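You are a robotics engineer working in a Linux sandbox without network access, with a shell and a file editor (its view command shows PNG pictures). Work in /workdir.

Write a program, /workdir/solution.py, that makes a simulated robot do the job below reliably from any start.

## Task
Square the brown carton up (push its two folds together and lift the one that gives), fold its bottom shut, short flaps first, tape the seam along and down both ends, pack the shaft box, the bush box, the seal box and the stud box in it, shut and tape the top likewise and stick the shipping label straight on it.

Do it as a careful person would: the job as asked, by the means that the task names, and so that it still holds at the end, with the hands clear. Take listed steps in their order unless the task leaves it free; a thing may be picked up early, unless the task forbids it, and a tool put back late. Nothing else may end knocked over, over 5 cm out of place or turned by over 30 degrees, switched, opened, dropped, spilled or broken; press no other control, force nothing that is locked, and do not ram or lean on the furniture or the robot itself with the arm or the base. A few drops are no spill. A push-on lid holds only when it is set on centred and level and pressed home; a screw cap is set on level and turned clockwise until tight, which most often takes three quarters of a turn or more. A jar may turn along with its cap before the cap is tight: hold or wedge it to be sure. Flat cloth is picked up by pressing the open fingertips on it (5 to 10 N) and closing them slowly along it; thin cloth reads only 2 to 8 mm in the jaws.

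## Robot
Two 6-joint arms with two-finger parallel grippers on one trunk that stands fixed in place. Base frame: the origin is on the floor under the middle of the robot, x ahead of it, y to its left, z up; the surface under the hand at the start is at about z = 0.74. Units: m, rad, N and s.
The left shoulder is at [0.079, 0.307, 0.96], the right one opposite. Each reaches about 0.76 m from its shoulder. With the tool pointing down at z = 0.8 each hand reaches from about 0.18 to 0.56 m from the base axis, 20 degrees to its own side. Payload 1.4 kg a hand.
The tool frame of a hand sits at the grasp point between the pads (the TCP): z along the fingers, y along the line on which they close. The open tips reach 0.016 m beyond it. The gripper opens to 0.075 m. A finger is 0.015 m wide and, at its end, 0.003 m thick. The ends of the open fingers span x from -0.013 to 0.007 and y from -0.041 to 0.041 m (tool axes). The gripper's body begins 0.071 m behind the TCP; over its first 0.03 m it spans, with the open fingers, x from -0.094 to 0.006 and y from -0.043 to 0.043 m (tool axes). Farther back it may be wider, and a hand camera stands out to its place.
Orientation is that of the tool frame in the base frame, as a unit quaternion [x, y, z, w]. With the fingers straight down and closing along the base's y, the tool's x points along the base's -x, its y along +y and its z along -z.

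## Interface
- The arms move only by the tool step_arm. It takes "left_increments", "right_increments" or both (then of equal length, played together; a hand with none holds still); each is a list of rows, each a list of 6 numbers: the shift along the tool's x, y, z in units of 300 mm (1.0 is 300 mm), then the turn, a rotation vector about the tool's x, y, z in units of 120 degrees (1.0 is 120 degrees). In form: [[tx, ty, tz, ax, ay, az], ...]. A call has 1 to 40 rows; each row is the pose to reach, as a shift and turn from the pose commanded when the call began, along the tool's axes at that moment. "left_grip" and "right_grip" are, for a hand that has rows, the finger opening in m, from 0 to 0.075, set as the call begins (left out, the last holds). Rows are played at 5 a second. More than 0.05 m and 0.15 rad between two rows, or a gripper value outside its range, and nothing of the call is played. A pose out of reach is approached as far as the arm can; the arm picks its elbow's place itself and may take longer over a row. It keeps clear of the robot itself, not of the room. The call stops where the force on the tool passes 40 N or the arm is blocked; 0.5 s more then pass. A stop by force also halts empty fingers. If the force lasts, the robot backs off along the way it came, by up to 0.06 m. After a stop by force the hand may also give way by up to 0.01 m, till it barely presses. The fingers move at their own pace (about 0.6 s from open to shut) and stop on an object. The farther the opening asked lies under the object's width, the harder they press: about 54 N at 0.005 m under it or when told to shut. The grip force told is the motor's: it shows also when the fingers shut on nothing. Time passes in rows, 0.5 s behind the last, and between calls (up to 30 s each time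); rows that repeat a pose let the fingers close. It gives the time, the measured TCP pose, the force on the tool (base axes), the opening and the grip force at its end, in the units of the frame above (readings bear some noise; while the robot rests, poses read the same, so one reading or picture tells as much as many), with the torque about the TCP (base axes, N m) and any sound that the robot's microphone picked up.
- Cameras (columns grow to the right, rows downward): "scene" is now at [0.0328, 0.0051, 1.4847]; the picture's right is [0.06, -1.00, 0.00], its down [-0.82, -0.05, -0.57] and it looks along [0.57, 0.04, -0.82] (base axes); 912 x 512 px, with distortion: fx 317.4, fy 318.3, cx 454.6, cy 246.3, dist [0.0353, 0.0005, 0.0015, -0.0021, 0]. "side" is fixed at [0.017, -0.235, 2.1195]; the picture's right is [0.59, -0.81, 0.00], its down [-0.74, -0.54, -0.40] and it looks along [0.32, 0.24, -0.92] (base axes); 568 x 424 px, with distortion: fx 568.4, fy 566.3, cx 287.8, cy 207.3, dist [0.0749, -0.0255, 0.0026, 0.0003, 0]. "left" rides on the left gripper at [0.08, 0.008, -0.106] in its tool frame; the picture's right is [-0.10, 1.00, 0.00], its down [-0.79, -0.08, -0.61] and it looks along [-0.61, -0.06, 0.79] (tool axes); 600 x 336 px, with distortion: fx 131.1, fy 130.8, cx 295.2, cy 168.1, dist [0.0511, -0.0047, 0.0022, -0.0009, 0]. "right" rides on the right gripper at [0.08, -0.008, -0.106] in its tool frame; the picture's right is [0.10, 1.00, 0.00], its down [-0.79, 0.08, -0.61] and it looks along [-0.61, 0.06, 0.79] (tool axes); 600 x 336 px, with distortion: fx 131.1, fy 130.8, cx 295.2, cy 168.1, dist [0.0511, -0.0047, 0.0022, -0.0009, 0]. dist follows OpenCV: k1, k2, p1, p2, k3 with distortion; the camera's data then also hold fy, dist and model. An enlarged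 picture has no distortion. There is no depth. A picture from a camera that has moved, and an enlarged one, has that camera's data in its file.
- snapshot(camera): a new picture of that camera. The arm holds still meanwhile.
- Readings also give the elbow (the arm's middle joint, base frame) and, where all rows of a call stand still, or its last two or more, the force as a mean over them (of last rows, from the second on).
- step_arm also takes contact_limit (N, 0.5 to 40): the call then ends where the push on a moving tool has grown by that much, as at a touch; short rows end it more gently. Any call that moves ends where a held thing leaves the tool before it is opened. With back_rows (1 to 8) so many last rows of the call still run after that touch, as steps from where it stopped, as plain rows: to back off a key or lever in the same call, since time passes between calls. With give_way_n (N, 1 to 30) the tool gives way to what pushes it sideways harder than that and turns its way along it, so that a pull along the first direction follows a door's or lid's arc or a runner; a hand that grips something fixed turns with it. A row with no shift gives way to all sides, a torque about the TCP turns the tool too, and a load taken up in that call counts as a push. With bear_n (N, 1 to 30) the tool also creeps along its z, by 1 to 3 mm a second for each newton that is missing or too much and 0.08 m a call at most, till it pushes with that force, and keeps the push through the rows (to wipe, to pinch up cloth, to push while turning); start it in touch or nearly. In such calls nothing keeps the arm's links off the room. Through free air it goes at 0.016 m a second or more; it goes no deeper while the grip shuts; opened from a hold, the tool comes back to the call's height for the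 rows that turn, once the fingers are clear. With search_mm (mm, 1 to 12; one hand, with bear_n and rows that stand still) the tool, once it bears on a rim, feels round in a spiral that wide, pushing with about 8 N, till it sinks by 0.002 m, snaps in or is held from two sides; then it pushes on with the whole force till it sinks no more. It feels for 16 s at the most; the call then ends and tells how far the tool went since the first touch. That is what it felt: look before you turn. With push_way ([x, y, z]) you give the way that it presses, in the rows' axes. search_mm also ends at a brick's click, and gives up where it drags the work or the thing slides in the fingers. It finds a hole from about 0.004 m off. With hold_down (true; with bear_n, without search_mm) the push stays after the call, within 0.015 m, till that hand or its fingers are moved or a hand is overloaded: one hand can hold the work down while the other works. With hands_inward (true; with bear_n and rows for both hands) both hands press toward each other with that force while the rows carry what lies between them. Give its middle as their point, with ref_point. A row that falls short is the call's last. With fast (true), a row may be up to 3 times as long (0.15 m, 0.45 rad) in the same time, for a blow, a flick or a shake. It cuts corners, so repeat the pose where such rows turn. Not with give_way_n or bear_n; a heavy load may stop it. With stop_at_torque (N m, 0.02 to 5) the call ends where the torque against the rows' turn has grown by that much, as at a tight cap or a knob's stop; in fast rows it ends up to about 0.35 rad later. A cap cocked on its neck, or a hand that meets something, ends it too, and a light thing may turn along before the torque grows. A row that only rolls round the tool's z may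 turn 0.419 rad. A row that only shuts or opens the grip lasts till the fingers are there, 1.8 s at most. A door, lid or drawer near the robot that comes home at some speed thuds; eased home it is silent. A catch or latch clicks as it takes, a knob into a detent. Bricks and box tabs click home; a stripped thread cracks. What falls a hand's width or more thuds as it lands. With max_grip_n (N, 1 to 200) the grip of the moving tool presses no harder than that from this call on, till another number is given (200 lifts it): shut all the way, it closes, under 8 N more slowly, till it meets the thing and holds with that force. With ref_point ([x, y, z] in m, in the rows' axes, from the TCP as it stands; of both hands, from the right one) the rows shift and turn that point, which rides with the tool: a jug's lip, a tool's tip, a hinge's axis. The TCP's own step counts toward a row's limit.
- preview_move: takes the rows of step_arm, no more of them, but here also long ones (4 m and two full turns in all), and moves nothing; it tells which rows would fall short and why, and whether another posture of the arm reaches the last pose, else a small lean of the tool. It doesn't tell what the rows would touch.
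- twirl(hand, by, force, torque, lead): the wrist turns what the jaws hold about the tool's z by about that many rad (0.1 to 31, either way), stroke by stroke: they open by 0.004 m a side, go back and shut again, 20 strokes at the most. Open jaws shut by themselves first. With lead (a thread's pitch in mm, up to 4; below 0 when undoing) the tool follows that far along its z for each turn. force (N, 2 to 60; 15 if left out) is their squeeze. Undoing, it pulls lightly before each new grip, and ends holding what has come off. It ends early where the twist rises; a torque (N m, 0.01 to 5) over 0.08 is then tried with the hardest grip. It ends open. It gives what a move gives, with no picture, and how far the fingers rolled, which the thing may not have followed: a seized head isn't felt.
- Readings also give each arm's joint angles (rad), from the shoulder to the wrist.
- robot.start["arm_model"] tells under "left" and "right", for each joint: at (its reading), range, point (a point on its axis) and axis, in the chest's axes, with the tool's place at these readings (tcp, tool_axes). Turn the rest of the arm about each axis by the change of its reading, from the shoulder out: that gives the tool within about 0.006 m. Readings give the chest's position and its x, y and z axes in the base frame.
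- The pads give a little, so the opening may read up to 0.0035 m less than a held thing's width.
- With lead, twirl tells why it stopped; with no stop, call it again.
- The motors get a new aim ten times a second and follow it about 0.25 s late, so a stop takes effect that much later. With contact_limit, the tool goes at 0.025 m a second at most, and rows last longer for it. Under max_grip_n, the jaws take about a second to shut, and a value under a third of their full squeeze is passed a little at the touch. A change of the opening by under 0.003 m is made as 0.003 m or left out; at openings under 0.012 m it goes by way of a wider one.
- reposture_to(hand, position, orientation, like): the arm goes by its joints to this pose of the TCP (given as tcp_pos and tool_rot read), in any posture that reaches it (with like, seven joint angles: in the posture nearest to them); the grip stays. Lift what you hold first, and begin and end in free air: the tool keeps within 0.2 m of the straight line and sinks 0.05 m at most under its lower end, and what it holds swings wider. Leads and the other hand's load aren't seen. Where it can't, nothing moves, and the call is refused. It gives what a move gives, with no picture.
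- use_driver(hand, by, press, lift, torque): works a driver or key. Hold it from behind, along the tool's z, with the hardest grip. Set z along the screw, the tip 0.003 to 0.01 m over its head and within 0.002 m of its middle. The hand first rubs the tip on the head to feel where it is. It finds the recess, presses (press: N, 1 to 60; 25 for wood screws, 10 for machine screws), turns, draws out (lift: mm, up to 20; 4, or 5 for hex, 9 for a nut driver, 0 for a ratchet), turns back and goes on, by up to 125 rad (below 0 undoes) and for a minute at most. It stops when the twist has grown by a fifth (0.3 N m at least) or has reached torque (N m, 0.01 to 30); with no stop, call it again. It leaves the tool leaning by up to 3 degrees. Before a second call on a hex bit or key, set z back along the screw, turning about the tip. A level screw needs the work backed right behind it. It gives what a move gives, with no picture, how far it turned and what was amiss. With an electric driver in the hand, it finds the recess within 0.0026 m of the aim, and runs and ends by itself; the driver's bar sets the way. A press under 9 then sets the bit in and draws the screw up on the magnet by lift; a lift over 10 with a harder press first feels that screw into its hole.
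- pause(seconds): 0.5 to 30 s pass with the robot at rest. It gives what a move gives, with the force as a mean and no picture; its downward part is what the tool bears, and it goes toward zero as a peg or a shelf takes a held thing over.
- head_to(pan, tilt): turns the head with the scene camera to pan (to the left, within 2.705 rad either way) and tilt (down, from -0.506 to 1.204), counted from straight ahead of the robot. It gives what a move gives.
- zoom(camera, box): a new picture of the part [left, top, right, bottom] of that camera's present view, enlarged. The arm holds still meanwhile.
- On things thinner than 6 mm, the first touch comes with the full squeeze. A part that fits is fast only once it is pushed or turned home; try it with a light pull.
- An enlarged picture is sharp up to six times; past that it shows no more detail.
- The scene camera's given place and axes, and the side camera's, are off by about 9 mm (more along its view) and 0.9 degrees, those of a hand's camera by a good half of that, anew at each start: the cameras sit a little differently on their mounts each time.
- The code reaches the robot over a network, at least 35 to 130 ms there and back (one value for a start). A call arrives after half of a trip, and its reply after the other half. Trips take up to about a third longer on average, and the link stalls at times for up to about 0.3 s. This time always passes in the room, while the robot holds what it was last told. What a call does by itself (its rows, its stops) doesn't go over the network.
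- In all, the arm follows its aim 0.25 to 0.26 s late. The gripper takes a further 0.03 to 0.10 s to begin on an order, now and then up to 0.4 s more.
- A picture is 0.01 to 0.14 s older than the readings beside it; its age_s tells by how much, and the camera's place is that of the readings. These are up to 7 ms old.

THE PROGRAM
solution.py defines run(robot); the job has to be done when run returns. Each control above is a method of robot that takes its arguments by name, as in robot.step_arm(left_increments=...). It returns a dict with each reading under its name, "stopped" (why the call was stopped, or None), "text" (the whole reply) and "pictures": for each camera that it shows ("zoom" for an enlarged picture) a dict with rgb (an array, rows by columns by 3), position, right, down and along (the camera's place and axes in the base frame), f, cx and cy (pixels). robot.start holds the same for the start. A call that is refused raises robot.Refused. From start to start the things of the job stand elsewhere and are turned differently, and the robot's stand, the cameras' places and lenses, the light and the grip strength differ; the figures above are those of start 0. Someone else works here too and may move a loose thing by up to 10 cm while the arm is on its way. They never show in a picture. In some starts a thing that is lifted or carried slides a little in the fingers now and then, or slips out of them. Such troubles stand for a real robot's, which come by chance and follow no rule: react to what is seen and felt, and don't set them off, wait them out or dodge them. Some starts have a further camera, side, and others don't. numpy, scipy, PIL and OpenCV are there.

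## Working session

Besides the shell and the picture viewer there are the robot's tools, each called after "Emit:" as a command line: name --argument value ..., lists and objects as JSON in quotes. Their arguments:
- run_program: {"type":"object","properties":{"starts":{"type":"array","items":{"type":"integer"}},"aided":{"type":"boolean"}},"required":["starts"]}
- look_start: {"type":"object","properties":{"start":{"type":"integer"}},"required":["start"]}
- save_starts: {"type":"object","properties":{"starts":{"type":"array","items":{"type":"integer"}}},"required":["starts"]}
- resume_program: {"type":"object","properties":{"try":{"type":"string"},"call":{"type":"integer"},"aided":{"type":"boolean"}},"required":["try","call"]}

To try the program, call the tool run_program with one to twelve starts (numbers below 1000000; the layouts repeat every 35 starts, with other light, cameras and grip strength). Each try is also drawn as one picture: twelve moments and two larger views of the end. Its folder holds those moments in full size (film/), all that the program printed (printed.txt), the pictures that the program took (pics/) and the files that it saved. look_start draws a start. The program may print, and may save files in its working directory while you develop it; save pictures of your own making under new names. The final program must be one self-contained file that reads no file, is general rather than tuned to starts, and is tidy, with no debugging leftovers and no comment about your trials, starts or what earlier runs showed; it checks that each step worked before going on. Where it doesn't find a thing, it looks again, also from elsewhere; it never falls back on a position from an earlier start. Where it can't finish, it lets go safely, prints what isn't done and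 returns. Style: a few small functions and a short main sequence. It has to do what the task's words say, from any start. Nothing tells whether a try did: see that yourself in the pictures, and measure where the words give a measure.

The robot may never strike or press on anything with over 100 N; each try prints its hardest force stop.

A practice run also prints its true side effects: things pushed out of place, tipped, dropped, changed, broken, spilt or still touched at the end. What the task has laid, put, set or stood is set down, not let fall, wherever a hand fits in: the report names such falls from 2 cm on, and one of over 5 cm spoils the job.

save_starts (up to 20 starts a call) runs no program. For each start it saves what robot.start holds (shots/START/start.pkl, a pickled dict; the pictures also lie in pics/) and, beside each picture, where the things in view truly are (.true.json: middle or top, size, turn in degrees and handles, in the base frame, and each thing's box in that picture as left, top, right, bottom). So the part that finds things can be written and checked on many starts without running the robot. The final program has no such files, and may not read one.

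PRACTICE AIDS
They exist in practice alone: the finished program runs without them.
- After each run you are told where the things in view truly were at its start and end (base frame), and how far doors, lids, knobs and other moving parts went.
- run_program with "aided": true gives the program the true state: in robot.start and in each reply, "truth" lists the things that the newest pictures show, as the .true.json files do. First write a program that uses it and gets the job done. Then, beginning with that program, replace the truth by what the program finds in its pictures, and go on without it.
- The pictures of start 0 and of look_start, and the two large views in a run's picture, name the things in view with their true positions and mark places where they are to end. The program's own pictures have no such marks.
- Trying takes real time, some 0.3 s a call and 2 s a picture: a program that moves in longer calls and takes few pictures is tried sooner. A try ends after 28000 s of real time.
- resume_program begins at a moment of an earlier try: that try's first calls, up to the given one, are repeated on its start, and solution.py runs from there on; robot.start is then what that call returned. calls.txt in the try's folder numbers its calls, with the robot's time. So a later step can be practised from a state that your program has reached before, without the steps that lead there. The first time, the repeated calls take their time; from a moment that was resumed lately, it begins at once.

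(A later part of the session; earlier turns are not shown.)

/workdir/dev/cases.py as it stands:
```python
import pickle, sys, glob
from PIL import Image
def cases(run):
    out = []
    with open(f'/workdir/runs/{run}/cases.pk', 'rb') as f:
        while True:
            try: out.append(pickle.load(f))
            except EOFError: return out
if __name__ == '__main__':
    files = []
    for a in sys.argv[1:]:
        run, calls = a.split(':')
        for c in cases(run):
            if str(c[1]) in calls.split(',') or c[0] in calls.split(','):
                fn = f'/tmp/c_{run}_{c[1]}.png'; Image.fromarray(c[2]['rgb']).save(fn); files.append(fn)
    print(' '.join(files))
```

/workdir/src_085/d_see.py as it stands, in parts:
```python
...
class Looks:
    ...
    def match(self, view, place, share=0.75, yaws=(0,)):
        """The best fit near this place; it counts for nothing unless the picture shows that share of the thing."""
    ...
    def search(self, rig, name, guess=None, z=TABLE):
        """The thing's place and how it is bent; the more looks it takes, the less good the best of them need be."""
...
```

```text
truly, parts that move: brown carton back bottom flap turns from 90 (shut) to 0 (open) degrees: 0 at the start, -4.1 to 90.5 on the way, 90 at the end; brown carton back wall turns from 90 (shut) to 0 (open) degrees: 178 at the start, 45.2 to 178 on the way, 91.1 at the end; brown carton left wall turns from 90 (shut) to 0 (open) degrees: 2 at the start, 2 to 134.8 on the way, 88.9 at the end; brown carton left top flap turns from 90 (shut) to 0 (open) degrees: 0 at the start, -1.5 to 137.4 on the way, 90 at the end; brown carton left bottom flap turns from 90 (shut) to 0 (open) degrees: 0 at the start, 0 to 163.8 on the way, 89.7 at the end; brown carton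 back top flap turns from 90 (shut) to 0 (open) degrees: 0 at the start, -1.5 to 90.3 on the way, 90.2 at the end; brown carton front top flap turns from 90 (shut) to 0 (open) degrees: 0 at the start, -7.2 to 90.3 on the way, 90.2 at the end; brown carton front bottom flap turns from 90 (shut) to 0 (open) degrees: 0 at the start, 0 to 90.5 on the way, 90 at the end
Once more: the label does not sit straight on the carton.
Once more: the label does not sit straight on the carton.

start 120: the program ran to its end; ended at 1573 s after 995 calls; force stops 0; side effects: none; picture: runs/084_start120/film.png
truly, at the start (base frame, m): shaft box middle [0.595, 0.473, 0.765], turned -133.0 degrees; brown carton inside top [0.365, 0.245, 0.828], turned -90.0 degrees; bush box middle [0.411, 0.516, 0.757], turned -74.0 degrees; seal box middle [0.301, 0.45, 0.753], turned -110.0 degrees; stud box middle [0.303, 0.558, 0.754], turned -137.0 degrees; shipping label middle [0.365, -0.31, 0.815], turned -90.0 degrees; brown carton back bottom flap middle [0.316, 0.075, 0.752], turned to 0.0 degrees (shut 90.0, open 0.0); brown carton back wall middle [0.41, 0.075, 0.752], turned to 178.0 degrees (shut 90.0, open 0.0); brown carton front bottom flap middle [0.316, 0.245, 0.742], turned to 0.0 degrees (shut 90.0, open 0.0); brown carton back top flap middle [0.504, 0.075, 0.752], turned to 0.0 degrees (shut 90.0, open 0.0); red tape gun middle [0.429, -0.151, 0.769], turned 2.0 degrees; brown carton left bottom flap middle [0.32, 0.28, 0.749], turned to 0.0 degrees (shut 90.0, open 0.0); brown carton left wall middle [0.41, 0.28, 0.749], turned to 2.0 degrees (shut 90.0, open 0.0); brown carton front top flap middle [0.504, 0.245, 0.742], turned to 0.0 degrees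 (shut 90.0, open 0.0); brown carton left top flap middle [0.5, 0.28, 0.749], turned to 0.0 degrees (shut 90.0, open 0.0); label feeder middle [0.391, -0.31, 0.777], turned -90.0 degrees
truly, at the end (base frame, m): brown carton middle [0.486, 0.131, 0.792], turned -60.0 degrees; shaft box middle [0.479, 0.054, 0.772], turned 114.0 degrees; brown carton inside top [0.41, 0.088, 0.748], turned -60.0 degrees; bush box middle [0.417, 0.011, 0.764], turned -62.0 degrees; seal box middle [0.403, 0.104, 0.759], turned 140.0 degrees; stud box middle [0.348, 0.078, 0.762], turned 132.0 degrees; shipping label middle [0.372, 0.061, 0.845], turned 28.0 degrees; label feeder middle [0.359, -0.309, 0.777], turned -89.0 degrees
truly, parts that move: brown carton back bottom flap turns from 90 (shut) to 0 (open) degrees: 0 at the start, -2.2 to 90.5 on the way, 90 at the end; brown carton back wall turns from 90 (shut) to 0 (open) degrees: 178 at the start, 46.2 to 178 on the way, 90.1 at the end; brown carton front bottom flap turns from 90 (shut) to 0 (open) degrees: 0 at the start, -1.2 to 90.5 on the way, 90 at the end; brown carton back top flap turns from 90 (shut) to 0 (open) degrees: 0 at the start, -1.7 to 90.3 on the way, 90.2 at the end; brown carton left bottom flap turns from 90 (shut) to 0 (open) degrees: 0 at the start, -0.2 to 162.2 on the way, 89.7 at the end; brown carton left wall turns from 90 (shut) to 0 (open) degrees: 2 at the start, 2 to 133.8 on the way, 89.9 at the end; brown carton front top flap turns from 90 (shut) to 0 (open) degrees: 0 at the start, -2.4 to 90.3 on the way, 90.2 at the end; brown carton left top flap turns from 90 (shut) to 0 (open) degrees: 0 at the start, -11.3 to 133.6 on the way, 89.9 at the end
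the seal box slipped from the fingers
the gun slipped from the fingers

start 123: the program ran to its end; ended at 1425 s after 866 calls; force stops 0; side effects: none; picture: runs/084_start123/film.png
truly, at the start (base frame, m): shaft box middle [0.563, 0.183, 0.765], turned -11.0 degrees; brown carton inside top [0.315, 0.145, 0.828], turned -90.0 degrees; bush box middle [0.574, 0.326, 0.757], turned -44.0 degrees; seal box middle [0.405, 0.442, 0.753], turned -8.0 degrees; stud box middle [0.222, 0.323, 0.754], turned 86.0 degrees; shipping label middle [0.315, -0.41, 0.815], turned -90.0 degrees; brown carton back bottom flap middle [0.266, -0.025, 0.752], turned to 0.0 degrees (shut 90.0, open 0.0); brown carton back wall middle [0.36, -0.025, 0.752], turned to 178.0 degrees (shut 90.0, open 0.0); brown carton front bottom flap middle [0.266, 0.145, 0.742], turned to 0.0 degrees (shut 90.0, open 0.0); brown carton left bottom flap middle [0.27, 0.18, 0.749], turned to 0.0 degrees (shut 90.0, open 0.0); brown carton back top flap middle [0.454, -0.025, 0.752], turned to 0.0 degrees (shut 90.0, open 0.0); brown carton left wall middle [0.36, 0.18, 0.749], turned to 2.0 degrees (shut 90.0, open 0.0); brown carton front top flap middle [0.454, 0.145, 0.742], turned to 0.0 degrees (shut 90.0, open 0.0); brown carton left top flap middle [0.45, 0.18, 0.749], turned to 0.0 degrees (shut 90.0, open 0.0); red tape gun middle [0.379, -0.251, 0.769], turned 2.0 degrees
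truly, at the end (base frame, m): brown carton middle [0.452, 0.133, 0.792], turned -5.0 degrees; shaft box middle [0.512, 0.082, 0.772], turned -14.0 degrees; brown carton inside top [0.444, 0.047, 0.748], turned -5.0 degrees; bush box middle [0.513, 0.01, 0.764], turned -6.0 degrees; seal box middle [0.409, 0.084, 0.76], turned -6.0 degrees; stud box middle [0.414, 0.016, 0.76], turned -8.0 degrees; shipping label middle [0.43, 0.004, 0.845], turned -93.0 degrees; label feeder middle [0.341, -0.41, 0.777], turned -90.0 degrees
truly, parts that move: brown carton back bottom flap turns from 90 (shut) to 0 (open) degrees: 0 at the start, 0 to 90.4 on the way, 90 at the end; brown carton back wall turns from 90 (shut) to 0 (open) degrees: 178 at the start, 45 to 178 on the way, 90.4 at the end; brown carton front bottom flap turns from 90 (shut) to 0 (open) degrees: 0 at the start, 0 to 90.3 on the way, 90 at the end; brown carton left bottom flap turns from 90 (shut) to 0 (open) degrees: 0 at the start, 0 to 151.5 on the way, 89.7 at the end; brown carton back top flap turns from 90 (shut) to 0 (open) degrees: 0 at the start, -1.4 to 90.3 on the way, 90.2 at the end; brown carton left wall turns from 90 (shut) to 0 (open) degrees: 2 at the start, 2 to 135 on the way, 89.6 at the end; brown carton front top flap turns from 90 (shut) to 0 (open) degrees: 0 at the start, -1.2 to 90.3 on the way, 90.2 at the end; brown carton left top flap turns from 90 (shut) to 0 (open) degrees: 0 at the start, -3 to 137.2 on the way, 89.9 at the end

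start 126: the program ran to its end; ended at 1410 s after 884 calls; force stops 0; side effects: seal box was let fall 3 cm into its place; picture: runs/084_start126/film.png
truly, at the start (base frame, m): shaft box middle [0.704, 0.32, 0.765], turned -123.0 degrees; brown carton inside top [0.471, 0.165, 0.828], turned -82.0 degrees; bush box middle [0.666, 0.451, 0.757], turned -71.0 degrees; seal box middle [0.547, 0.38, 0.753], turned -107.0 degrees; stud box middle [0.427, 0.393, 0.754], turned 20.0 degrees; shipping label middle [0.559, -0.446, 0.815], turned -57.0 degrees; brown carton back bottom flap middle [0.445, -0.01, 0.752], turned to 0.0 degrees (shut 90.0, open 0.0); brown carton front bottom flap middle [0.422, 0.159, 0.742], turned to 0.0 degrees (shut 90.0, open 0.0); brown carton left bottom flap middle [0.421, 0.194, 0.749], turned to 0.0 degrees (shut 90.0, open 0.0); brown carton back wall middle [0.538, 0.003, 0.752], turned to 178.0 degrees (shut 90.0, open 0.0); brown carton left wall middle [0.51, 0.206, 0.749], turned to 2.0 degrees (shut 90.0, open 0.0); brown carton back top flap middle [0.631, 0.016, 0.752], turned to 0.0 degrees (shut 90.0, open 0.0); brown carton front top flap middle [0.608, 0.184, 0.742], turned to 0.0 degrees (shut 90.0, open 0.0); brown carton left top flap middle [0.599, 0.218, 0.749], turned to 0.0 degrees (shut 90.0, open 0.0)
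truly, at the end (base frame, m): brown carton middle [0.564, 0.056, 0.792], turned -84.0 degrees; shaft box middle [0.527, -0.014, 0.772], turned 89.0 degrees; brown carton inside top [0.478, 0.047, 0.748], turned -84.0 degrees; bush box middle [0.452, -0.021, 0.764], turned -85.0 degrees; seal box middle [0.504, 0.083, 0.76], turned 98.0 degrees; stud box middle [0.442, 0.084, 0.761], turned -87.0 degrees; shipping label middle [0.433, 0.041, 0.845], turned 4.0 degrees
truly, parts that move: brown carton back bottom flap turns from 90 (shut) to 0 (open) degrees: 0 at the start, 0 to 90.4 on the way, 90 at the end; brown carton front bottom flap turns from 90 (shut) to 0 (open) degrees: 0 at the start, 0 to 90.4 on the way, 90 at the end; brown carton left bottom flap turns from 90 (shut) to 0 (open) degrees: 0 at the start, 0 to 156.5 on the way, 89.7 at the end; brown carton back wall turns from 90 (shut) to 0 (open) degrees: 178 at the start, 45 to 178 on the way, 90.8 at the end; brown carton left wall turns from 90 (shut) to 0 (open) degrees: 2 at the start, 2 to 135 on the way, 89.2 at the end; brown carton back top flap turns from 90 (shut) to 0 (open) degrees: 0 at the start, -1.2 to 90.3 on the way, 90.2 at the end; brown carton front top flap turns from 90 (shut) to 0 (open) degrees: 0 at the start, -5.4 to 90.3 on the way, 90.2 at the end; brown carton left top flap turns from 90 (shut) to 0 (open) degrees: 0 at the start, -4.4 to 137.2 on the way, 89.9 at the end

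start 131: the program ran to its end; ended at 1447 s after 864 calls; force stops 0; side effects: none; picture: runs/084_start131/film.png
truly, at the start (base frame, m): shaft box middle [0.72, 0.479, 0.765], turned -133.0 degrees; brown carton inside top [0.49, 0.142, 0.828], turned -94.0 degrees; bush box middle [0.503, 0.427, 0.757], turned 168.0 degrees; seal box middle [0.584, 0.345, 0.753], turned -91.0 degrees; stud box middle [0.428, 0.355, 0.754], turned 12.0 degrees; shipping label middle [0.576, -0.399, 0.815], turned -98.0 degrees; brown carton back bottom flap middle [0.428, -0.024, 0.752], turned to 0.0 degrees (shut 90.0, open 0.0); brown carton right bottom flap middle [0.43, -0.059, 0.745], turned to -0.0 degrees (shut 90.0, open 0.0); brown carton front bottom flap middle [0.441, 0.146, 0.742], turned to 0.0 degrees (shut 90.0, open 0.0); brown carton back wall middle [0.522, -0.03, 0.752], turned to 178.0 degrees (shut 90.0, open 0.0); brown carton left bottom flap middle [0.447, 0.181, 0.749], turned to 0.0 degrees (shut 90.0, open 0.0); brown carton left wall middle [0.537, 0.174, 0.749], turned to 2.0 degrees (shut 90.0, open 0.0); brown carton back top flap middle [0.615, -0.037, 0.752], turned to 0.0 degrees (shut 90.0, open 0.0); red tape gun middle [0.545, -0.218, 0.769], turned 2.0 degrees; brown carton front top flap middle [0.628, 0.132, 0.742], turned to 0.0 degrees (shut 90.0, open 0.0); brown carton left top flap middle [0.627, 0.167, 0.749], turned to 0.0 degrees (shut 90.0, open 0.0)
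truly, at the end (base frame, m): brown carton middle [0.567, 0.094, 0.792], turned -55.0 degrees; shaft box middle [0.567, 0.011, 0.772], turned 116.0 degrees; brown carton inside top [0.496, 0.044, 0.748], turned -55.0 degrees; bush box middle [0.507, -0.034, 0.764], turned 123.0 degrees; seal box middle [0.508, 0.089, 0.759], turned 124.0 degrees; stud box middle [0.446, 0.045, 0.761], turned -54.0 degrees; shipping label middle [0.462, 0.015, 0.845], turned 32.0 degrees
truly, parts that move: brown carton back bottom flap turns from 90 (shut) to 0 (open) degrees: 0 at the start, 0 to 90.5 on the way, 90 at the end; brown carton right bottom flap turns from 90 (shut) to 0 (open) degrees: -0 at the start, -0 to 160.3 on the way, 89.7 at the end; brown carton front bottom flap turns from 90 (shut) to 0 (open) degrees: 0 at the start, 0 to 90.4 on the way, 90 at the end; brown carton back wall turns from 90 (shut) to 0 (open) degrees: 178 at the start, 45.1 to 178 on the way, 90.3 at the end; brown carton left bottom flap turns from 90 (shut) to 0 (open) degrees: 0 at the start, 0 to 159.4 on the way, 89.7 at the end; brown carton left wall turns from 90 (shut) to 0 (open) degrees: 2 at the start, 2 to 134.9 on the way, 89.7 at the end; brown carton back top flap turns from 90 (shut) to 0 (open) degrees: 0 at the start, -1.8 to 90.3 on the way, 90.2 at the end; brown carton front top flap turns from 90 (shut) to 0 (open) degrees: 0 at the start, -3.3 to 90.3 on the way, 90.2 at the end

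start 139: the program ran to its end; ended at 925 s after 553 calls; force stops 0; side effects: none; picture: runs/084_start139/film.png
truly, at the start (base frame, m): shaft box middle [0.573, 0.582, 0.765], turned 147.0 degrees; brown carton inside top [0.473, 0.244, 0.828], turned -88.0 degrees; bush box middle [0.428, 0.486, 0.757], turned -124.0 degrees; seal box middle [0.309, 0.415, 0.753], turned -13.0 degrees; stud box middle [0.33, 0.513, 0.754], turned 50.0 degrees; shipping label middle [0.47, -0.333, 0.815], turned -62.0 degrees; brown carton back bottom flap middle [0.428, 0.073, 0.752], turned to 0.0 degrees (shut 90.0, open 0.0); brown carton left bottom flap middle [0.426, 0.278, 0.749], turned to 0.0 degrees (shut 90.0, open 0.0); red tape gun middle [0.394, -0.146, 0.769], turned 0.0 degrees; brown carton front bottom flap middle [0.423, 0.243, 0.742], turned to 0.0 degrees (shut 90.0, open 0.0); brown carton back wall middle [0.522, 0.075, 0.752], turned to 178.0 degrees (shut 90.0, open 0.0); brown carton left wall middle [0.516, 0.28, 0.749], turned to 2.0 degrees (shut 90.0, open 0.0); brown carton left top flap middle [0.606, 0.283, 0.749], turned to 0.0 degrees (shut 90.0, open 0.0); brown carton back top flap middle [0.616, 0.078, 0.752], turned to 0.0 degrees (shut 90.0, open 0.0); brown carton front top flap middle [0.611, 0.248, 0.742], turned to 0.0 degrees (shut 90.0, open 0.0); label feeder middle [0.493, -0.321, 0.777], turned -62.0 degrees
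truly, at the end (base frame, m): brown carton middle [0.328, 0.095, 0.876], turned -65.0 degrees; shaft box middle [0.573, 0.582, 0.765], turned 147.0 degrees; brown carton inside top [0.406, 0.132, 0.921], turned -65.0 degrees; bush box middle [0.449, 0.467, 0.757], turned 89.0 degrees; seal box middle [0.452, 0.573, 0.753], turned -32.0 degrees; stud box middle [0.331, 0.596, 0.754], turned -1.0 degrees; shipping label middle [0.47, -0.333, 0.815], turned -62.0 degrees; red tape gun middle [0.438, -0.467, 0.769], turned 178.0 degrees; brown carton left bottom flap middle [0.359, 0.233, 0.966], turned to -0.2 degrees (shut 90.0, open 0.0); brown carton left wall middle [0.359, 0.233, 0.876], turned to 83.1 degrees (shut 90.0, open 0.0)
truly, parts that move: brown carton back bottom flap turns from 90 (shut) to 0 (open) degrees: 0 at the start, 0 to 0.4 on the way, 0.3 at the end; brown carton left bottom flap turns from 90 (shut) to 0 (open) degrees: 0 at the start, -0.3 to 0.1 on the way, -0.2 at the end; brown carton front bottom flap turns from 90 (shut) to 0 (open) degrees: 0 at the start, 0 to 0.3 on the way, 0.1 at the end; brown carton back wall turns from 90 (shut) to 0 (open) degrees: 178 at the start, 45 to 178 on the way, 96.9 at the end; brown carton left wall turns from 90 (shut) to 0 (open) degrees: 2 at the start, 2 to 135 on the way, 83.1 at the end; brown carton left top flap turns from 90 (shut) to 0 (open) degrees: 0 at the start, 0 to 0.6 on the way, 0.3 at the end; brown carton back top flap turns from 90 (shut) to 0 (open) degrees: 0 at the start, 0 to 0.4 on the way, 0.4 at the end; brown carton front top flap turns from 90 (shut) to 0 (open) degrees: 0 at the start, -0.3 to 0.8 on the way, 0.8 at the end
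Once more: the carton could not be squared.
Once more: the carton could not be squared.
Once more: the carton stands where it cannot be turned.
Once more: the carton stands where it cannot be turned.
```

```bash
cd /workdir; for s in 93 105 109 139; do echo "=== $s"; grep -v "match\|^roll\| bend\|roller" runs/084_start$s/o.txt | awk '/== 4/{p=1} p' | cut -c1-260 | awk '/== 5/{q=1} /== 8/{q=0} !q' | head -48; done
```

```text
=== 93
== 4 turning it bottom up: call 155 t 266 cpu 39 real 1145
tube (0.415 0.171 9) 93.7 off [-1.9 -1.4  0.   0. ] -0.2
turn 1 -0.006140040673228864 {'right': -90, 'left': -45}
 gives {'left': np.float64(0.0024910992087236647), 'right': np.float64(0.0026021701270323738)}
 turning (array([ 0.005, -0.001,  0.114]), 92, 'axis', array([-1.   ,  0.001,  0.   ]), [array([ 0.005,  0.124, -0.006]), array([ 0.006, -0.124, -0.004])])
 turning (array([0.008, 0.002, 0.182]), 89, 'axis', array([-0.659, -0.016,  0.752]), [array([ 0.   ,  0.125, -0.008]), array([ 0.004, -0.122, -0.013])])
 turning (array([0.004, 0.001, 0.157]), 86, 'axis', array([-0.032, -0.002,  1.   ]), [array([-0.005,  0.124, -0.003]), array([ 0.   , -0.123, -0.013])])
 turning (array([ 0.005, -0.   ,  0.136]), 86, 'axis', array([0., 0., 1.]), [array([-0.004,  0.124,  0.003]), array([ 0.001, -0.123, -0.005])])
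has_turned True [0. 0. 1.] 87
== 8 tipping it over: call 392 t 633 cpu 69 real 2694
carton bottom shut (0.494 -0.018 71) 0.876 88 off [2.5 1.7 0.  1.2] {'far': 90, 'left': 98, 'near': 90, 'right': 101} [] skew -5.9
carton bottom shut (0.416 0.106 17) 0.876 88 off [-0.8  1.5  0.   1.4] {'far': 90, 'left': 97, 'near': 90, 'right': 101} [] skew -0.1
turn 2 0.002711528189224044 {'right': -90, 'left': -45}
 gives {'left': np.float64(0.0017362834249437216), 'right': np.float64(0.0023292104649418706)}
 turning (array([-0.002, -0.   ,  0.164]), 88, 'axis', array([0., 0., 1.]), [array([-0.007,  0.123, -0.007]), array([ 0.002, -0.124, -0.009])])
 turning (array([0.017, 0.   , 0.164]), 88, 'axis', array([-0.991, -0.051,  0.12 ]), [array([-0.001,  0.122, -0.008]), array([ 0.004, -0.124, -0.005])])
 turning (array([0.015, 0.001, 0.114]), 88, 'axis', array([-0.939, -0.036, -0.341]), [array([ 0.003,  0.123, -0.003]), array([ 0.006, -0.124,  0.004])])
 turning (array([0.016, 0.001, 0.1  ]), 88, 'axis', array([-0.956, -0.04 , -0.29 ]), [array([0.005, 0.124, 0.007]), array([ 0.011, -0.123,  0.017])])
   old seam 0.0
has_turned True [-0.96 -0.28  0.  ] 88
== 9 standing it upright: call 426 t 692 cpu 73 real 2873
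carton tipped (0.462 0.141 16) 0.829 88 off [-1.4  5.   0.   0.3] {} [] skew 87.2
carton tipped (0.479 0.144 17) 0.829 88 off [-2.   6.   0.   0.6] {} [] skew 87.2
carton tipped (0.500 0.150 17) 0.829 88 off [ 0.6 -0.2  0.   0.4] {} [] skew 91.3
carton tipped (0.464 0.147 13) 0.792 88 off [-39.1  -9.6   0.    1.1] {} [] skew 90.3
  WRONG STATE 465
  VISION BAD tipped 465
turn 3 0.002930441150179909 {'right': -60, 'left': -60}
 gives {'left': np.float64(0.0035687635133106726), 'right': np.float64(0.0009961690845830293)}
 turning (array([0.042, 0.001, 0.079]), 88, 'axis', array([-0.002, -0.01 , -1.   ]), [array([-0.002,  0.125, -0.007]), array([-0.004, -0.122, -0.009])])
 turning (array([0.054, 0.004, 0.13 ]), 88, 'axis', array([ 0.75 ,  0.028, -0.661]), [array([ 0.001,  0.127, -0.006]), array([ 0.003, -0.119, -0.01 ])])
 turning (array([0.038, 0.003, 0.121]), 88, 'axis', array([ 0.998,  0.031, -0.05 ]), [array([ 0.004,  0.126, -0.002]), array([ 0.008, -0.12 ,  0.001])])
 turning (array([0.038, 0.003, 0.097]), 88, 'axis', array([ 0.999,  0.031, -0.02 ]), [array([ 0.004,  0.126, -0.001]), array([ 0.007, -0.121,  0.007])])
  STOP 478 stopped in row 2 (left hand): the arm was blocked; the commanded pose is now the measured one []
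   old seam 0.0
has_turned True [0.963 0.271 0.   ] 88
== 10 packing the shaft box: call 479 t 778 cpu 79 real 3154
RETRY 501 the carton is not to be seen as it should be None
RETRY 519 the carton is not to be seen as it should be None
tep)
         ~~~~~~~^^^^^^^^^^^
  File "solution.py", line 2595, in attempt
    return step(rig)
  File "solution.py", line 2566, in <lambda>
    *((f'packing the {name}', lambda rig, name=name: pack(rig, name)) for name in BOXES),
                                                     ~~~~^^^^^^^^^^^
  File "solution.py", line 2404, in pack
    find_carton(rig, 'top open')
=== 105
== 4 turning it bottom up: call 187 t 334 cpu 52 real 1364
tube (0.404 0.168 12) 93.7 off [-2.5 -1.4  0.   0.3] -0.9
turn 1 0.0015518196498971683 {'right': -90, 'left': -60}
 gives {'left': np.float64(0.003418440496614985), 'right': np.float64(0.001501818464498078)}
 turning (array([ 0.004, -0.   ,  0.114]), 93, 'axis', array([-1.   ,  0.005,  0.   ]), [array([ 0.005,  0.124, -0.005]), array([ 0.004, -0.123, -0.005])])
 turning (array([0.027, 0.002, 0.167]), 90, 'axis', array([-0.973, -0.008,  0.231]), [array([ 0.001,  0.126, -0.005]), array([ 0.003, -0.121, -0.013])])
 turning (array([0.019, 0.003, 0.146]), 86, 'axis', array([-0.792, -0.01 ,  0.611]), [array([0.003, 0.126, 0.008]), array([-0.001, -0.121,  0.005])])
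 turning (array([0.03 , 0.006, 0.105]), 76, 'axis', array([-0.997, -0.027,  0.07 ]), [array([0.001, 0.125, 0.001]), array([-0.002, -0.12 , -0.003])])
has_turned False [-0.954 -0.301  0.   ] 81
RETRY 202 the carton did not turn None
tube (0.444 0.147 18) 80.9 off [-3.6  2.6  0.   0.1] -1.1
turn 1 0.007043486598497384 {'right': -90, 'left': -60}
 gives {'left': np.float64(0.0020886114672607147), 'right': np.float64(0.001154157176992365)}
 turning (array([ 0.004, -0.002,  0.113]), 92, 'axis', array([-1.   , -0.007,  0.01 ]), [array([ 0.003,  0.123, -0.006]), array([ 0.006, -0.122, -0.005])])
 turning (array([0.007, 0.001, 0.182]), 90, 'axis', array([-0.744, -0.02 ,  0.668]), [array([ 0.001,  0.124, -0.004]), array([ 0.002, -0.121, -0.013])])
 turning (array([0.003, 0.001, 0.156]), 88, 'axis', array([-0.187, -0.   ,  0.982]), [array([-0.003,  0.125, -0.005]), array([-0.   , -0.122, -0.01 ])])
 turning (array([0.004, 0.   , 0.138]), 87, 'axis', array([-0.022, -0.004,  1.   ]), [array([-0.003,  0.125,  0.001]), array([-0.001, -0.122, -0.005])])
has_turned True [0. 0. 1.] 88
== 8 tipping it over: call 393 t 664 cpu 77 real 2739
carton bottom shut (0.466 -0.053 64) 0.876 88 off [ 2.5 -2.7  0.   1.1] {'far': 90, 'near': 90, 'left': 100, 'right': 100} [] skew -2.4
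carton bottom shut (0.419 0.101 25) 0.876 88 off [ 0.8 -0.7  0.   1.4] {'far': 90, 'near': 90, 'left': 100, 'right': 100} [] skew -2.8
carton bottom shut (0.424 0.121 15) 0.876 88 off [-1.1  0.1  0.   1.3] {'far': 90, 'near': 90, 'left': 100, 'right': 100} [] skew -1.2
turn 2 0.006935532578957293 {'right': -90, 'left': -60}
 gives {'left': np.float64(0.0015321855882672684), 'right': np.float64(0.003007844077152753)}
 turning (array([ 0.001, -0.002,  0.162]), 88, 'axis', array([-0.088, -0.015,  0.996]), [array([-0.007,  0.122, -0.01 ]), array([ 0.001, -0.125, -0.012])])
 turning (array([0.032, 0.001, 0.159]), 88, 'axis', array([-0.973, -0.022, -0.23 ]), [array([ 0.   ,  0.123, -0.009]), array([ 0.004, -0.123, -0.009])])
 turning (array([0.035, 0.001, 0.118]), 88, 'axis', array([-0.67 , -0.013, -0.742]), [array([ 0.004,  0.124, -0.005]), array([ 0.005, -0.123,  0.003])])
 turning (array([0.036, 0.001, 0.095]), 88, 'axis', array([-0.638, -0.021, -0.77 ]), [array([0.001, 0.123, 0.001]), array([ 0.007, -0.123,  0.008])])
   old seam 0.14962593516209477
has_turned True [ 0.  0. -1.] 88
== 9 standing it upright: call 437 t 734 cpu 82 real 2972
carton tipped (0.412 0.115 15) 0.792 88 off [-27.8 -11.9   0.   -0.4] {} [] skew 91.7
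  WRONG STATE 438
  VISION BAD tipped 438
turn 3 0.0039197732082552755 {'right': -75, 'left': -60}
  STOP 442 stopped in row 2 (left hand): the arm was blocked; the commanded pose is now the measured one []
 gives {'left': np.float64(0.004535433148620568), 'right': np.float64(6.820472514420735e-05)}
 turning (array([0.034, 0.002, 0.08 ]), 88, 'axis', array([-0.002, -0.01 , -1.   ]), [array([ 0.001,  0.126, -0.005]), array([-0.003, -0.121, -0.011])])
 turning (array([0.043, 0.003, 0.114]), 88, 'axis', array([ 0.606,  0.048, -0.794]), [array([ 0.002,  0.125, -0.005]), array([ 0.003, -0.122, -0.011])])
 turning (array([0.041, 0.001, 0.102]), 88, 'axis', array([ 0.973,  0.032, -0.23 ]), [array([ 0.004,  0.124, -0.001]), array([ 0.005, -0.123,  0.002])])
 turning (array([0.044, 0.002, 0.088]), 88, 'axis', array([1.   , 0.024, 0.   ]), [array([0.004, 0.125, 0.002]), array([ 0.006, -0.122,  0.011])])
   old seam 0.0
has_turned True [0.954 0.301 0.   ] 88
== 10 packing the shaft box: call 452 t 757 cpu 83 real 3057
RETRY 474 the carton is not to be seen as it should be None
RETRY 492 the carton is not to be seen as it should be None
tep)
         ~~~~~~~^^^^^^^^^^^
=== 109
== 4 turning it bottom up: call 171 t 284 cpu 47 real 1231
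tube (0.394 0.136 9) 93.8 off [-2.5 -2.6  0.  -0.1] -0.4
turn 1 0.010129968772630484 {'right': -75, 'left': -60}
 gives {'left': np.float64(0.00419445889244159), 'right': np.float64(0.0044106300176030505)}
 turning (array([ 0.006, -0.002,  0.115]), 90, 'axis', array([-1.   , -0.012,  0.   ]), [array([ 0.004,  0.125, -0.006]), array([ 0.006, -0.126, -0.005])])
 turning (array([0.034, 0.003, 0.163]), 88, 'axis', array([-0.999, -0.014,  0.03 ]), [array([ 0.001,  0.126, -0.003]), array([ 0.002, -0.125, -0.013])])
 turning (array([0.027, 0.005, 0.117]), 84, 'axis', array([-0.971, -0.   ,  0.24 ]), [array([-0.001,  0.127, -0.002]), array([-0.004, -0.124, -0.005])])
 turning (array([0.034, 0.007, 0.091]), 84, 'axis', array([-0.998,  0.02 ,  0.06 ]), [array([0.001, 0.127, 0.006]), array([-0.005, -0.124, -0.004])])
has_turned False [-1.    0.01  0.  ] 83
RETRY 188 the carton did not turn None
tube (0.470 0.016 -1) 83.3 off [-3.3 -0.6  0.  -0.7] -0.4
turn 1 0.009852205822380512 {'right': -75, 'left': -60}
 gives {'left': np.float64(0.005141544723462498), 'right': np.float64(0.002665565118201545)}
 turning (array([0.001, 0.002, 0.111]), 89, 'axis', array([-1.   , -0.001,  0.01 ]), [array([ 0.004,  0.127, -0.008]), array([ 0.004, -0.124, -0.004])])
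 turning (array([0.01 , 0.004, 0.177]), 90, 'axis', array([-0.871, -0.018,  0.491]), [array([ 0.001,  0.129, -0.005]), array([ 0.002, -0.123, -0.008])])
 turning (array([0.019, 0.005, 0.125]), 88, 'axis', array([-0.944, -0.   ,  0.331]), [array([-0.   ,  0.129, -0.002]), array([-0.004, -0.122, -0.004])])
 turning (array([0.031, 0.004, 0.094]), 88, 'axis', array([-0.999, -0.   ,  0.05 ]), [array([0.001, 0.129, 0.003]), array([-0.003, -0.122, -0.003])])
has_turned False [-1.  0.  0.] 88
RETRY 208 the carton did not turn None
tube (0.467 0.007 0) 88.2 off [-3.9 -3.9  0.  -0.7] 0.5
turn 1 0.01077252920436851 {'right': -60, 'left': -60}
 gives {'left': np.float64(0.0038326445811350746), 'right': np.float64(0.003967670692323909)}
 turning (array([0.002, 0.   , 0.111]), 89, 'axis', array([-1.   , -0.013,  0.01 ]), [array([ 0.004,  0.125, -0.008]), array([ 0.004, -0.125, -0.006])])
 turning (array([0.004, 0.001, 0.194]), 90, 'axis', array([-0.65 , -0.014,  0.76 ]), [array([ 0.001,  0.126, -0.005]), array([ 0.   , -0.125, -0.006])])
 turning (array([0.013, 0.003, 0.134]), 88, 'axis', array([-0.882, -0.   ,  0.471]), [array([-0.001,  0.126,  0.002]), array([-0.002, -0.125,  0.004])])
 turning (array([0.024, 0.002, 0.095]), 88, 'axis', array([-0.997, -0.   ,  0.08 ]), [array([-0.   ,  0.126,  0.001]), array([-0.005, -0.124, -0.003])])
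has_turned False [-1.  0.  0.] 88
Traceback (most recent call last):
  File "solution.py", line 2649, in run_
    try: attempt(rig, step)
         ~~~~~~~^^^^^^^^^^^
  File "solution.py", line 2595, in attempt
    return step(rig)
  File "solution.py", line 1758, in turn_bottom_up
    turn_over(rig, 1, square_up(rig), 'tube', 'bottom open')
    ~~~~~~~~~^^^^^^^^^^^^^^^^^^^^^^^^^^^^^^^^^^^^^^^^^^^^^^^
  File "solution.py", line 1754, in turn_over
    raise Trouble('the carton did not turn')
<run_path>.Trouble: the carton did not turn

=== 139
== 4 turning it bottom up: call 514 t 830 cpu 91 real 2941
tube (0.405 0.096 17) 109.6 off [-34.5  91.8   0.    0.3] -34.7
  VISION BAD tube 515
lift 75 120.6 [-0.008  0.01   0.001] [ 0.001 -0.003  0.001] 0.298
lift 105 128.2 [-0.006  0.006 -0.003] [-0.001 -0.003  0.   ] 0.239
lift 120 135.0 [-0.006  0.005  0.004] [-0.001 -0.003  0.001] 0.207
lift 130 135.0 [-0.004  0.005  0.021] [-0.001 -0.003  0.   ] 0.195
tube (0.381 0.168 16) 93.6 off [-1.8 -5.7  0.  -0.1] 0.6
turn 1 0.01489167894365484 {'right': -90, 'left': -60}
 gives {'left': np.float64(-0.00129117481487034), 'right': np.float64(-0.004231107295291615)}
 turning (array([ 0.005, -0.003,  0.112]), 90, 'axis', array([-1.   , -0.021, -0.01 ]), [array([ 0.002,  0.119, -0.008]), array([ 0.005, -0.116, -0.004])])
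 turning (array([ 0.012, -0.001,  0.192]), 85, 'axis', array([-0.668, -0.056,  0.742]), [array([-0.   ,  0.12 , -0.007]), array([ 0.006, -0.114, -0.007])])
 turning (array([ 0.014, -0.001,  0.167]), 83, 'axis', array([-0.079, -0.016,  0.997]), [array([-0.005,  0.12 , -0.004]), array([-0.002, -0.114, -0.009])])
 turning (array([ 0.014, -0.002,  0.139]), 83, 'axis', array([-0.032,  0.   ,  1.   ]), [array([-0.005,  0.119, -0.003]), array([-0.001, -0.115, -0.007])])
has_turned True [0. 0. 1.] 83
```

```bash
cd /workdir; cat > dev/turns.py <<'EOF'
import re, sys, glob, numpy as np
rows={1:[],2:[],3:[],0:[]}
for f in sorted(sum((glob.glob(f'/workdir/runs/{r}_*/o.txt') for r in sys.argv[1:]),[])):
    cur=None
    for l in open(f):
        m=re.match(r'turn (\d) (\S+) \{\'right\': (\S+), \'left\': (\S+)\}',l)
        if m: cur=[f.split('/')[3], m[3], m[4]]; n=int(m[1]); rows[n].append(cur)
        if l.startswith(' gives'): cur.append('g'+','.join(f'{1000*float(x):.0f}' for x in re.findall(r'\(([^)]+)\)',l)))
        if l.startswith(' turning'):
            A=[np.array(x.split(','),float) for x in re.findall(r'array\(\[([^\]]+)\]',l)]
            if len(A)<2: continue
            a=A[1]; t=np.degrees(np.arctan2(-a[0],a[2])); t={1:90-t,2:t,3:(t%360)-90,0:t}[n]
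            cur.append(f"{t:4.0f}/{re.search(r'\), (\d+),',l)[1]}")
for n in rows:
    print('turn',n)
    for r in rows[n]: print('  ',*r)
EOF
python3 dev/turns.py 081 083 084
```

```text
turn 1
   081_start35 -90 -60    0/93   48/90   88/89   90/89
   081_start39 -60 -60    1/90   51/91   91/91   91/91
   081_start40 -90 -60    1/91   51/91   91/92   90/92
   081_start41 -75 -60   -2/90   47/88   88/88   90/88
   081_start42 -75 -60    1/91   52/90   93/90   90/90
   081_start44 -60 -60    0/88   50/84   89/85   90/84
   081_start47 -75 -60    1/90    1/84   20/74    2/72
   081_start48 -90 -60    1/92   52/93   92/92   90/92
   081_start53 -75 -60    1/91   50/92   90/93   90/93
   081_start56 -75 -60    1/93   50/93   89/93   90/93
   081_start61 -60 -60    2/92   56/90   97/89   90/88
   083_start63 -90 -45 g6,4    1/92   50/92   88/92   90/91
   083_start67 -90 -60 g0,-0   -1/92   48/89   87/87   90/88
   083_start71 -90 -45 g6,6    1/90   50/93   81/94   90/93
   083_start72 -75 -60 g2,2    1/90   50/90   89/90   90/90
   083_start73 -75 -60 g-1,-1    0/91   49/90   88/88   90/88
   083_start78 -90 -45 g3,4    1/90   50/94   84/93   90/93
   083_start80 -90 -60 g-3,-1   -1/92   49/86   88/84   88/84
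   083_start86 -60 -60 g4,5    1/91   50/91   86/91   88/90
   083_start87 -90 -45 g1,2    0/92   49/91   83/88   87/88
   083_start90 -75 -60 g1,0    0/91   48/91   35/80   33/78
   083_start90 -75 -60 g-1,-0    1/91   50/91   89/91   90/91
   083_start93 -90 -60 g3,2    0/92   46/88   87/87   90/87
   084_start105 -90 -60 g3,2    0/93   13/90   38/86    4/76
   084_start105 -90 -60 g2,1    1/92   42/90   79/88   89/87
   084_start109 -75 -60 g4,4    0/90    2/88   14/84    3/84
   084_start109 -75 -60 g5,3    1/89   29/90   19/88    3/88
   084_start109 -60 -60 g4,4    1/89   49/90   28/88    5/88
   084_start111 -75 -60 g-3,-5    0/91   49/88   91/87   90/88
   084_start112 -75 -60 g1,-2    0/92   49/91   91/91   90/90
   084_start117 -75 -60 g-3,-9    1/92   50/92   89/90   90/89
   084_start120 -90 -45 g-0,-2   -1/92   49/89   88/86   90/86
   084_start123 -75 -60 g3,4    1/90   50/90   88/91   90/91
   084_start126 -75 -60 g5,4    1/92   49/94   81/93   90/93
   084_start131 -90 -60 g-2,-1    1/91   51/89   92/88   90/89
   084_start139 -90 -60 g-1,-4   -1/90   48/85   85/83   88/83
   084_start87 -90 -45 g2,1    0/91   49/92   71/87   80/88
   084_start93 -90 -45 g2,3    0/92   49/89   88/86   90/86
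turn 2
   081_start39 -60 -75    1/89   49/89   90/89   90/89
   081_start40 -90 -60    1/88   50/88   90/88   89/88
   081_start41 -90 -60   -1/88   57/88   77/88   90/88
   081_start42 -75 -45    1/88   53/88   85/88   88/88
   081_start44 -90 -90   -0/88   50/88   88/88   90/88
   081_start48 -90 -90
   081_start53 -75 -60    1/88   50/88   90/88   90/88
   081_start56 -75 -60   -0/89   49/89   89/89   89/89
   081_start61 -75 -75   -0/88   49/88   87/88   89/88
   083_start67 -90 -45 g-0,0   -0/88   73/88  112/88  109/88
   083_start71 -90 -45 g4,5    1/88   52/88   90/88   90/88
   083_start72 -75 -60 g3,1    7/90   59/90   99/90   90/90
   083_start73 -75 -60 g-0,-0    1/88   51/88   88/88   87/88
   083_start78 -90 -60 g3,4   14/88   64/88   92/88   90/88
   083_start86 -90 -45 g3,5   13/88   62/88  102/88   90/88
   083_start90 -90 -60 g2,-2   11/88   63/88  103/88   90/88
   084_start105 -90 -60 g2,3    5/88  103/88  138/88  140/88
   084_start111 -90 -45 g-3,-5    1/88   49/88   89/88   87/88
   084_start112 -75 -60 g0,-0    1/88   52/88   91/88   88/88
   084_start117 -75 -60 g-6,-8    1/88   50/88   83/88   90/88
   084_start120 -90 -45 g-1,-1    3/88   75/88  114/88  112/88
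   084_start123 -90 -60 g3,6    2/88   51/88   91/88   91/88
   084_start126 -75 -60 g4,6    2/88   52/88   92/88   90/88
   084_start131 -90 -60 g-1,-2   -0/88   52/88   89/88   89/88
   084_start87 -90 -45 g0,3    0/88   51/88   92/88   90/88
   084_start93 -90 -45 g2,2   -0/88   83/88  110/88  107/88
turn 3
   081_start39 -75 -75    1/89   49/89   90/89   89/89
   081_start40 -90 -75   -1/88   48/88   89/88   88/88
   081_start41 -90 -75    0/88   46/88   68/88   90/88
   081_start42 -75 -75   -1/88   36/88   76/88   85/88
   081_start44 -75 -75    0/88   47/88   87/88   90/88
   081_start53 -75 -75    1/88   49/88   89/88   89/88
   081_start56 -75 -75    1/89   49/89   89/89   89/89
   081_start61 -60 -75
   083_start67 -90 -75 g-0,0    0/88   49/88   89/88   90/88
   083_start71 -75 -75 g3,4    0/88   49/88   88/88   88/88
   083_start72 -75 -75 g4,1    1/90   52/90   92/90   91/90
   083_start73 -75 -75 g0,-2   -1/88   47/88   87/88   86/88
   083_start78 -75 -75 g2,4    0/88   47/88   87/88   89/88
   083_start86 -75 -75 g4,4    1/88   49/88   90/88   89/88
   083_start90 -75 -75 g-0,-1    0/88   49/88   89/88   90/88
   084_start105 -75 -60 g5,0   90/88  127/88  167/88  180/88
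   084_start111 -75 -75 g-3,-5    0/88   45/88   84/88   90/88
   084_start112 -75 -75 g0,-0  -12/88   33/88   72/88   85/88
   084_start117 -75 -75 g-7,-8    0/88   43/88   77/88   90/88
   084_start120 -75 -60 g11,3   85/88  106/88  100/88   90/88
   084_start123 -75 -75 g4,4    0/88   49/88   89/88   89/88
   084_start126 -75 -75 g4,5    0/88   49/88   89/88   89/88
   084_start131 -90 -75 g-2,-2   -1/88   49/88   88/88   89/88
   084_start87 -90 -75 g2,1    0/88   50/88   91/88   90/88
   084_start93 -60 -60 g4,1   90/88  139/88  177/88  179/88
turn 0
   084_start139 -90 -90
   084_start139 -90 -90
   084_start139 -90 -90
```

```bash
cd /workdir; python3 - <<'EOF'
import sys; sys.path.insert(0,'dev')
from cases import cases
for run,a,b in (('084_start109',171,228),('084_start105',415,452)):
    print(run,[(c[0],c[1]) for c in cases(run) if a<c[1]<b])
EOF
grep -v "match\|^roll\| bend\|roller" runs/084_start139/o.txt | awk '/== 2/{p=1} p' | cut -c1-200 | head -120
```

```text
084_start109 [('fit tube', 172), ('snap', 178), ('snap', 182), ('snap', 186), ('fit tube', 188), ('fit bottom open', 188), ('fit tube', 194), ('snap', 198), ('snap', 202), ('snap', 206), ('fit tube', 208), ('fit bottom open', 208), ('fit tube', 214), ('snap', 218), ('snap', 222), ('snap', 226)]
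084_start105 [('fit bottom shut', 423), ('snap', 427), ('snap', 431), ('snap', 435), ('fit bottom shut', 437), ('fit tipped', 438), ('snap', 442), ('snap', 446), ('snap', 450)]
== 2 clearing the table: call 72 t 123 cpu 11 real 509
tube (0.527 0.252 1) 2.0 off [-1.6 -4.   0.  -0. ] 0.4
shaft box (0.573 0.582 147) 0 off [-1.1  0.   0.   0. ]
bush box (0.428 0.486 -124) 0 off [-1.1 -1.1  0.  -1. ]
seal box (0.309 0.415 -13) 0 off [-1. -1.  0.  0.]
stud box (0.330 0.513 50) 0 off [-1.4 -0.7  0.  -0. ]
left in the way []
tube (0.382 0.186 16) 2.0 off [-2.4  2.   0.   0. ] 0.6
shaft box (0.573 0.582 147) 0 off [-0.5  0.   0.   0. ]
bush box (0.428 0.486 -124) 0 off [-0.5 -1.1  0.  -1. ]
seal box (0.309 0.415 -13) 0 off [-1.  -1.   0.  -0.5]
stud box (0.330 0.513 50) 0 off [-1.4 -0.7  0.  -0. ]
has_moved bush box False 1
shaft box (0.573 0.582 147) 0 off [-0.5  0.   0.   0. ]
bush box (0.449 0.467 89) 0 off [-0.7 -1.1  0.  -1. ]
seal box (0.309 0.415 -13) 0 off [-1.  -0.4  0.   0. ]
stud box (0.330 0.513 50) 0 off [-1.4 -0.7  0.  -0. ]
has_moved stud box False 2
shaft box (0.573 0.582 147) 0 off [-0.5  0.   0.   0. ]
bush box (0.449 0.467 89) 0 off [-0.7 -1.1  0.  -2. ]
seal box (0.309 0.415 -13) 0 off [-1.  -0.4  0.   0. ]
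stud box (0.331 0.596 -1) 0 off [-1.5 -0.5  0.   0. ]
has_moved seal box False 1
shaft box (0.573 0.582 147) 0 off [-0.5  0.   0.   0. ]
bush box (0.449 0.467 89) 0 off [-0.7 -1.1  0.  -2. ]
seal box (0.452 0.573 -32) 0 off [-0.9 -0.8  0.   0. ]
stud box (0.331 0.596 -1) 0 off [-1.5 -0.5  0.  -0.5]
left in the way []
tube (0.382 0.184 16) 2.0 off [-0.3 -3.1  0.  -0.2] 0.6
== 3 squaring the carton: call 151 t 256 cpu 45 real 1049
tube (0.382 0.184 16) 2.0 off [-1.1 -0.6  0.   0.1] 0.2
tube (0.382 0.184 16) 2.0 off [-0.5 -1.6  0.   0.2] -0.2
shaft box (0.573 0.582 147) 0 off [-0.5  0.   0.   0. ]
bush box (0.449 0.467 89) 0 off [-0.7 -1.1  0.  -2. ]
seal box (0.452 0.573 -32) 0 off [-1.4 -0.8  0.   0. ]
stud box (0.331 0.596 -1) 0 off [-1.5 -0.5  0.  -0.5]
left in the way []
tube (0.382 0.184 16) 2.0 off [-0.8 -1.7  0.   0.1] 0.3
hover 0.001790097423302715 9.999999999999072e-05 0.7383939875547343
crack 2.0 -115.4
tube (0.384 0.151 17) 2.0 off [-1.1 -3.4  0.   0.1] 0.2
tube (0.384 0.151 17) 2.0 off [-0.4 -3.2  0.   0.1] -0.1
shaft box (0.573 0.582 147) 0 off [-0.5  0.   0.   0. ]
bush box (0.449 0.467 89) 0 off [-0.7 -1.1  0.  -2. ]
seal box (0.452 0.573 -32) 0 off [-0.9 -0.8  0.   0.5]
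stud box (0.331 0.596 -1) 0 off [-1.5 -0.5  0.  -0.5]
left in the way []
tube (0.379 0.179 17) 2.0 off [-1.9  2.8  0.   0.3] -0.0
shaft box (0.573 0.582 147) 0 off [-0.5  0.   0.   0. ]
bush box (0.449 0.467 89) 0 off [-0.7 -1.1  0.  -2. ]
seal box (0.452 0.573 -32) 0 off [-0.9 -0.8  0.   0.5]
stud box (0.331 0.596 -1) 0 off [-1.5 -0.5  0.  -0.5]
left in the way []
tube (0.379 0.179 17) 2.0 off [ 0.4 -3.1  0.   0.1] -0.1
hover 0.0010294372515228228 0.0004999999999999467 0.7384042291919494
crack 2.0 -7.1
crack 2.0 -35.9
tube (0.380 0.179 17) 2.0 off [ 0.4 -2.8  0.   0.2] -0.2
tube (0.380 0.179 17) 2.0 off [ 0.1 -3.3  0.   0.2] -0.2
shaft box (0.573 0.582 147) 0 off [-0.5  0.   0.   0. ]
bush box (0.449 0.467 89) 0 off [-0.7 -1.1  0.  -2. ]
seal box (0.452 0.573 -32) 0 off [-0.9 -0.8  0.   0.5]
stud box (0.331 0.596 -1) 0 off [-1.5 -0.5  0.  -0.5]
left in the way []
tube (0.380 0.179 17) 2.0 off [ 0.1 -3.2  0.   0.3] -0.2
hover 0.0007507575950825834 0.0007999999999999136 0.7383690873091269
crack 2.0 -116.8
tube (0.382 0.159 18) 2.0 off [-0.1 -2.8  0.   0.3] -0.0
tube (0.382 0.159 18) 2.0 off [-0.8 -3.6  0.   0.2] 0.4
shaft box (0.573 0.582 147) 0 off [-0.5  0.   0.   0. ]
bush box (0.449 0.467 89) 0 off [-0.7 -1.1  0.  -2. ]
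seal box (0.452 0.573 -32) 0 off [-0.9 -0.8  0.   0.5]
stud box (0.331 0.596 -1) 0 off [-1.5 -0.5  0.  -0.5]
left in the way []
tube (0.380 0.180 17) 2.0 off [-1.5  2.5  0.   0.3] -0.6
shaft box (0.573 0.582 147) 0 off [-0.5  0.   0.   0. ]
bush box (0.449 0.467 89) 0 off [-0.7 -1.1  0.  -2. ]
seal box (0.452 0.573 -32) 0 off [-0.9 -0.8  0.   0.5]
stud box (0.331 0.596 -1) 0 off [-1.5 -0.5  0.  -0.5]
left in the way []
tube (0.380 0.180 17) 2.0 off [-0.2 -4.1  0.  -0.1] 0.7
hover 0.0008900974233027031 0.0001999999999999797 0.7382603369893562
crack 2.0 -108.6
tube (0.382 0.172 17) 2.0 off [-0.8 -3.3  0.  -0. ] 0.5
tube (0.382 0.172 17) 2.0 off [-0.4 -3.7  0.  -0.2] 0.9
shaft box (0.573 0.582 147) 0 off [-0.5  0.   0.   0. ]
bush box (0.449 0.467 89) 0 off [-0.7 -1.1  0.  -2. ]
seal box (0.452 0.573 -32) 0 off [-0.9 -0.8  0.   0.5]
stud box (0.331 0.596 -1) 0 off [-1.5 -0.5  0.  -0.5]
left in the way []
tube (0.378 0.180 18) 2.0 off [-2.2  2.2  0.   0.4] -0.5
shaft box (0.573 0.582 147) 0 off [-0.5  0.   0.   0. ]
bush box (0.449 0.467 89) 0 off [-0.7 -1.1  0.  -2. ]
seal box (0.452 0.573 -32) 0 off [-0.9 -0.8  0.   0.5]
stud box (0.331 0.596 -1) 0 off [-1.5 -0.5  0.  -0.5]
left in the way []
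tube (0.378 0.180 18) 2.0 off [-0.3 -4.2  0.   0.3] 0.1
hover 0.00032943725152278884 -9.999999999998725e-05 0.7383129484672212
crack 10.0 -7.7
crack 13.9 -1.6
tube (0.377 0.190 18) 2.0 off [-0.  -3.6  0.   0. ] 0.3
RETRY 294 the carton could not be squared None
tube (0.377 0.190 18) 2.0 off [ 0.7 -3.4  0.   0.1] -0.7
tube (0.377 0.190 18) 2.0 off [ 0.2 -4.2  0.  -0.1] 0.5
shaft box (0.573 0.582 147) 0 off [-0.5  0.   0.   0. ]
bush box (0.449 0.467 89) 0 off [-0.7 -1.1  0.  -2. ]
seal box (0.452 0.573 -32) 0 off [-0.9 -0.8  0.   0.5]
stud box (0.331 0.596 -1) 0 off [-1.5 -0.5  0.  -0.5]
left in the way []
tube (0.377 0.190 18) 2.0 off [-1.6  3.1  0.   0.1] -1.0
hover 0.001790097423302715 1.734723475976807e-18 0.7383138840302432
crack 2.0 -117.7
tube (0.379 0.181 18) 2.0 off [-0.9 -4.1  0.   0.4] 0.3
tube (0.379 0.181 18) 2.0 off [-0.3 -4.8  0.   0.2] 0.4
shaft box (0.573 0.582 147) 0 off [-1.6  0.6  0.   1. ]
bush box (0.449 0.467 89) 0 off [-0.7 -1.1  0.  -2. ]
seal box (0.452 0.573 -32) 0 off [-0.9 -0.8  0.   0.5]
stud box (0.331 0.596 -1) 0 off [-1.5 -0.5  0.  -0.5]
left in the way []
tube (0.379 0.181 18) 2.0 off [-0.7 -4.   0.   0.3] 0.3
```

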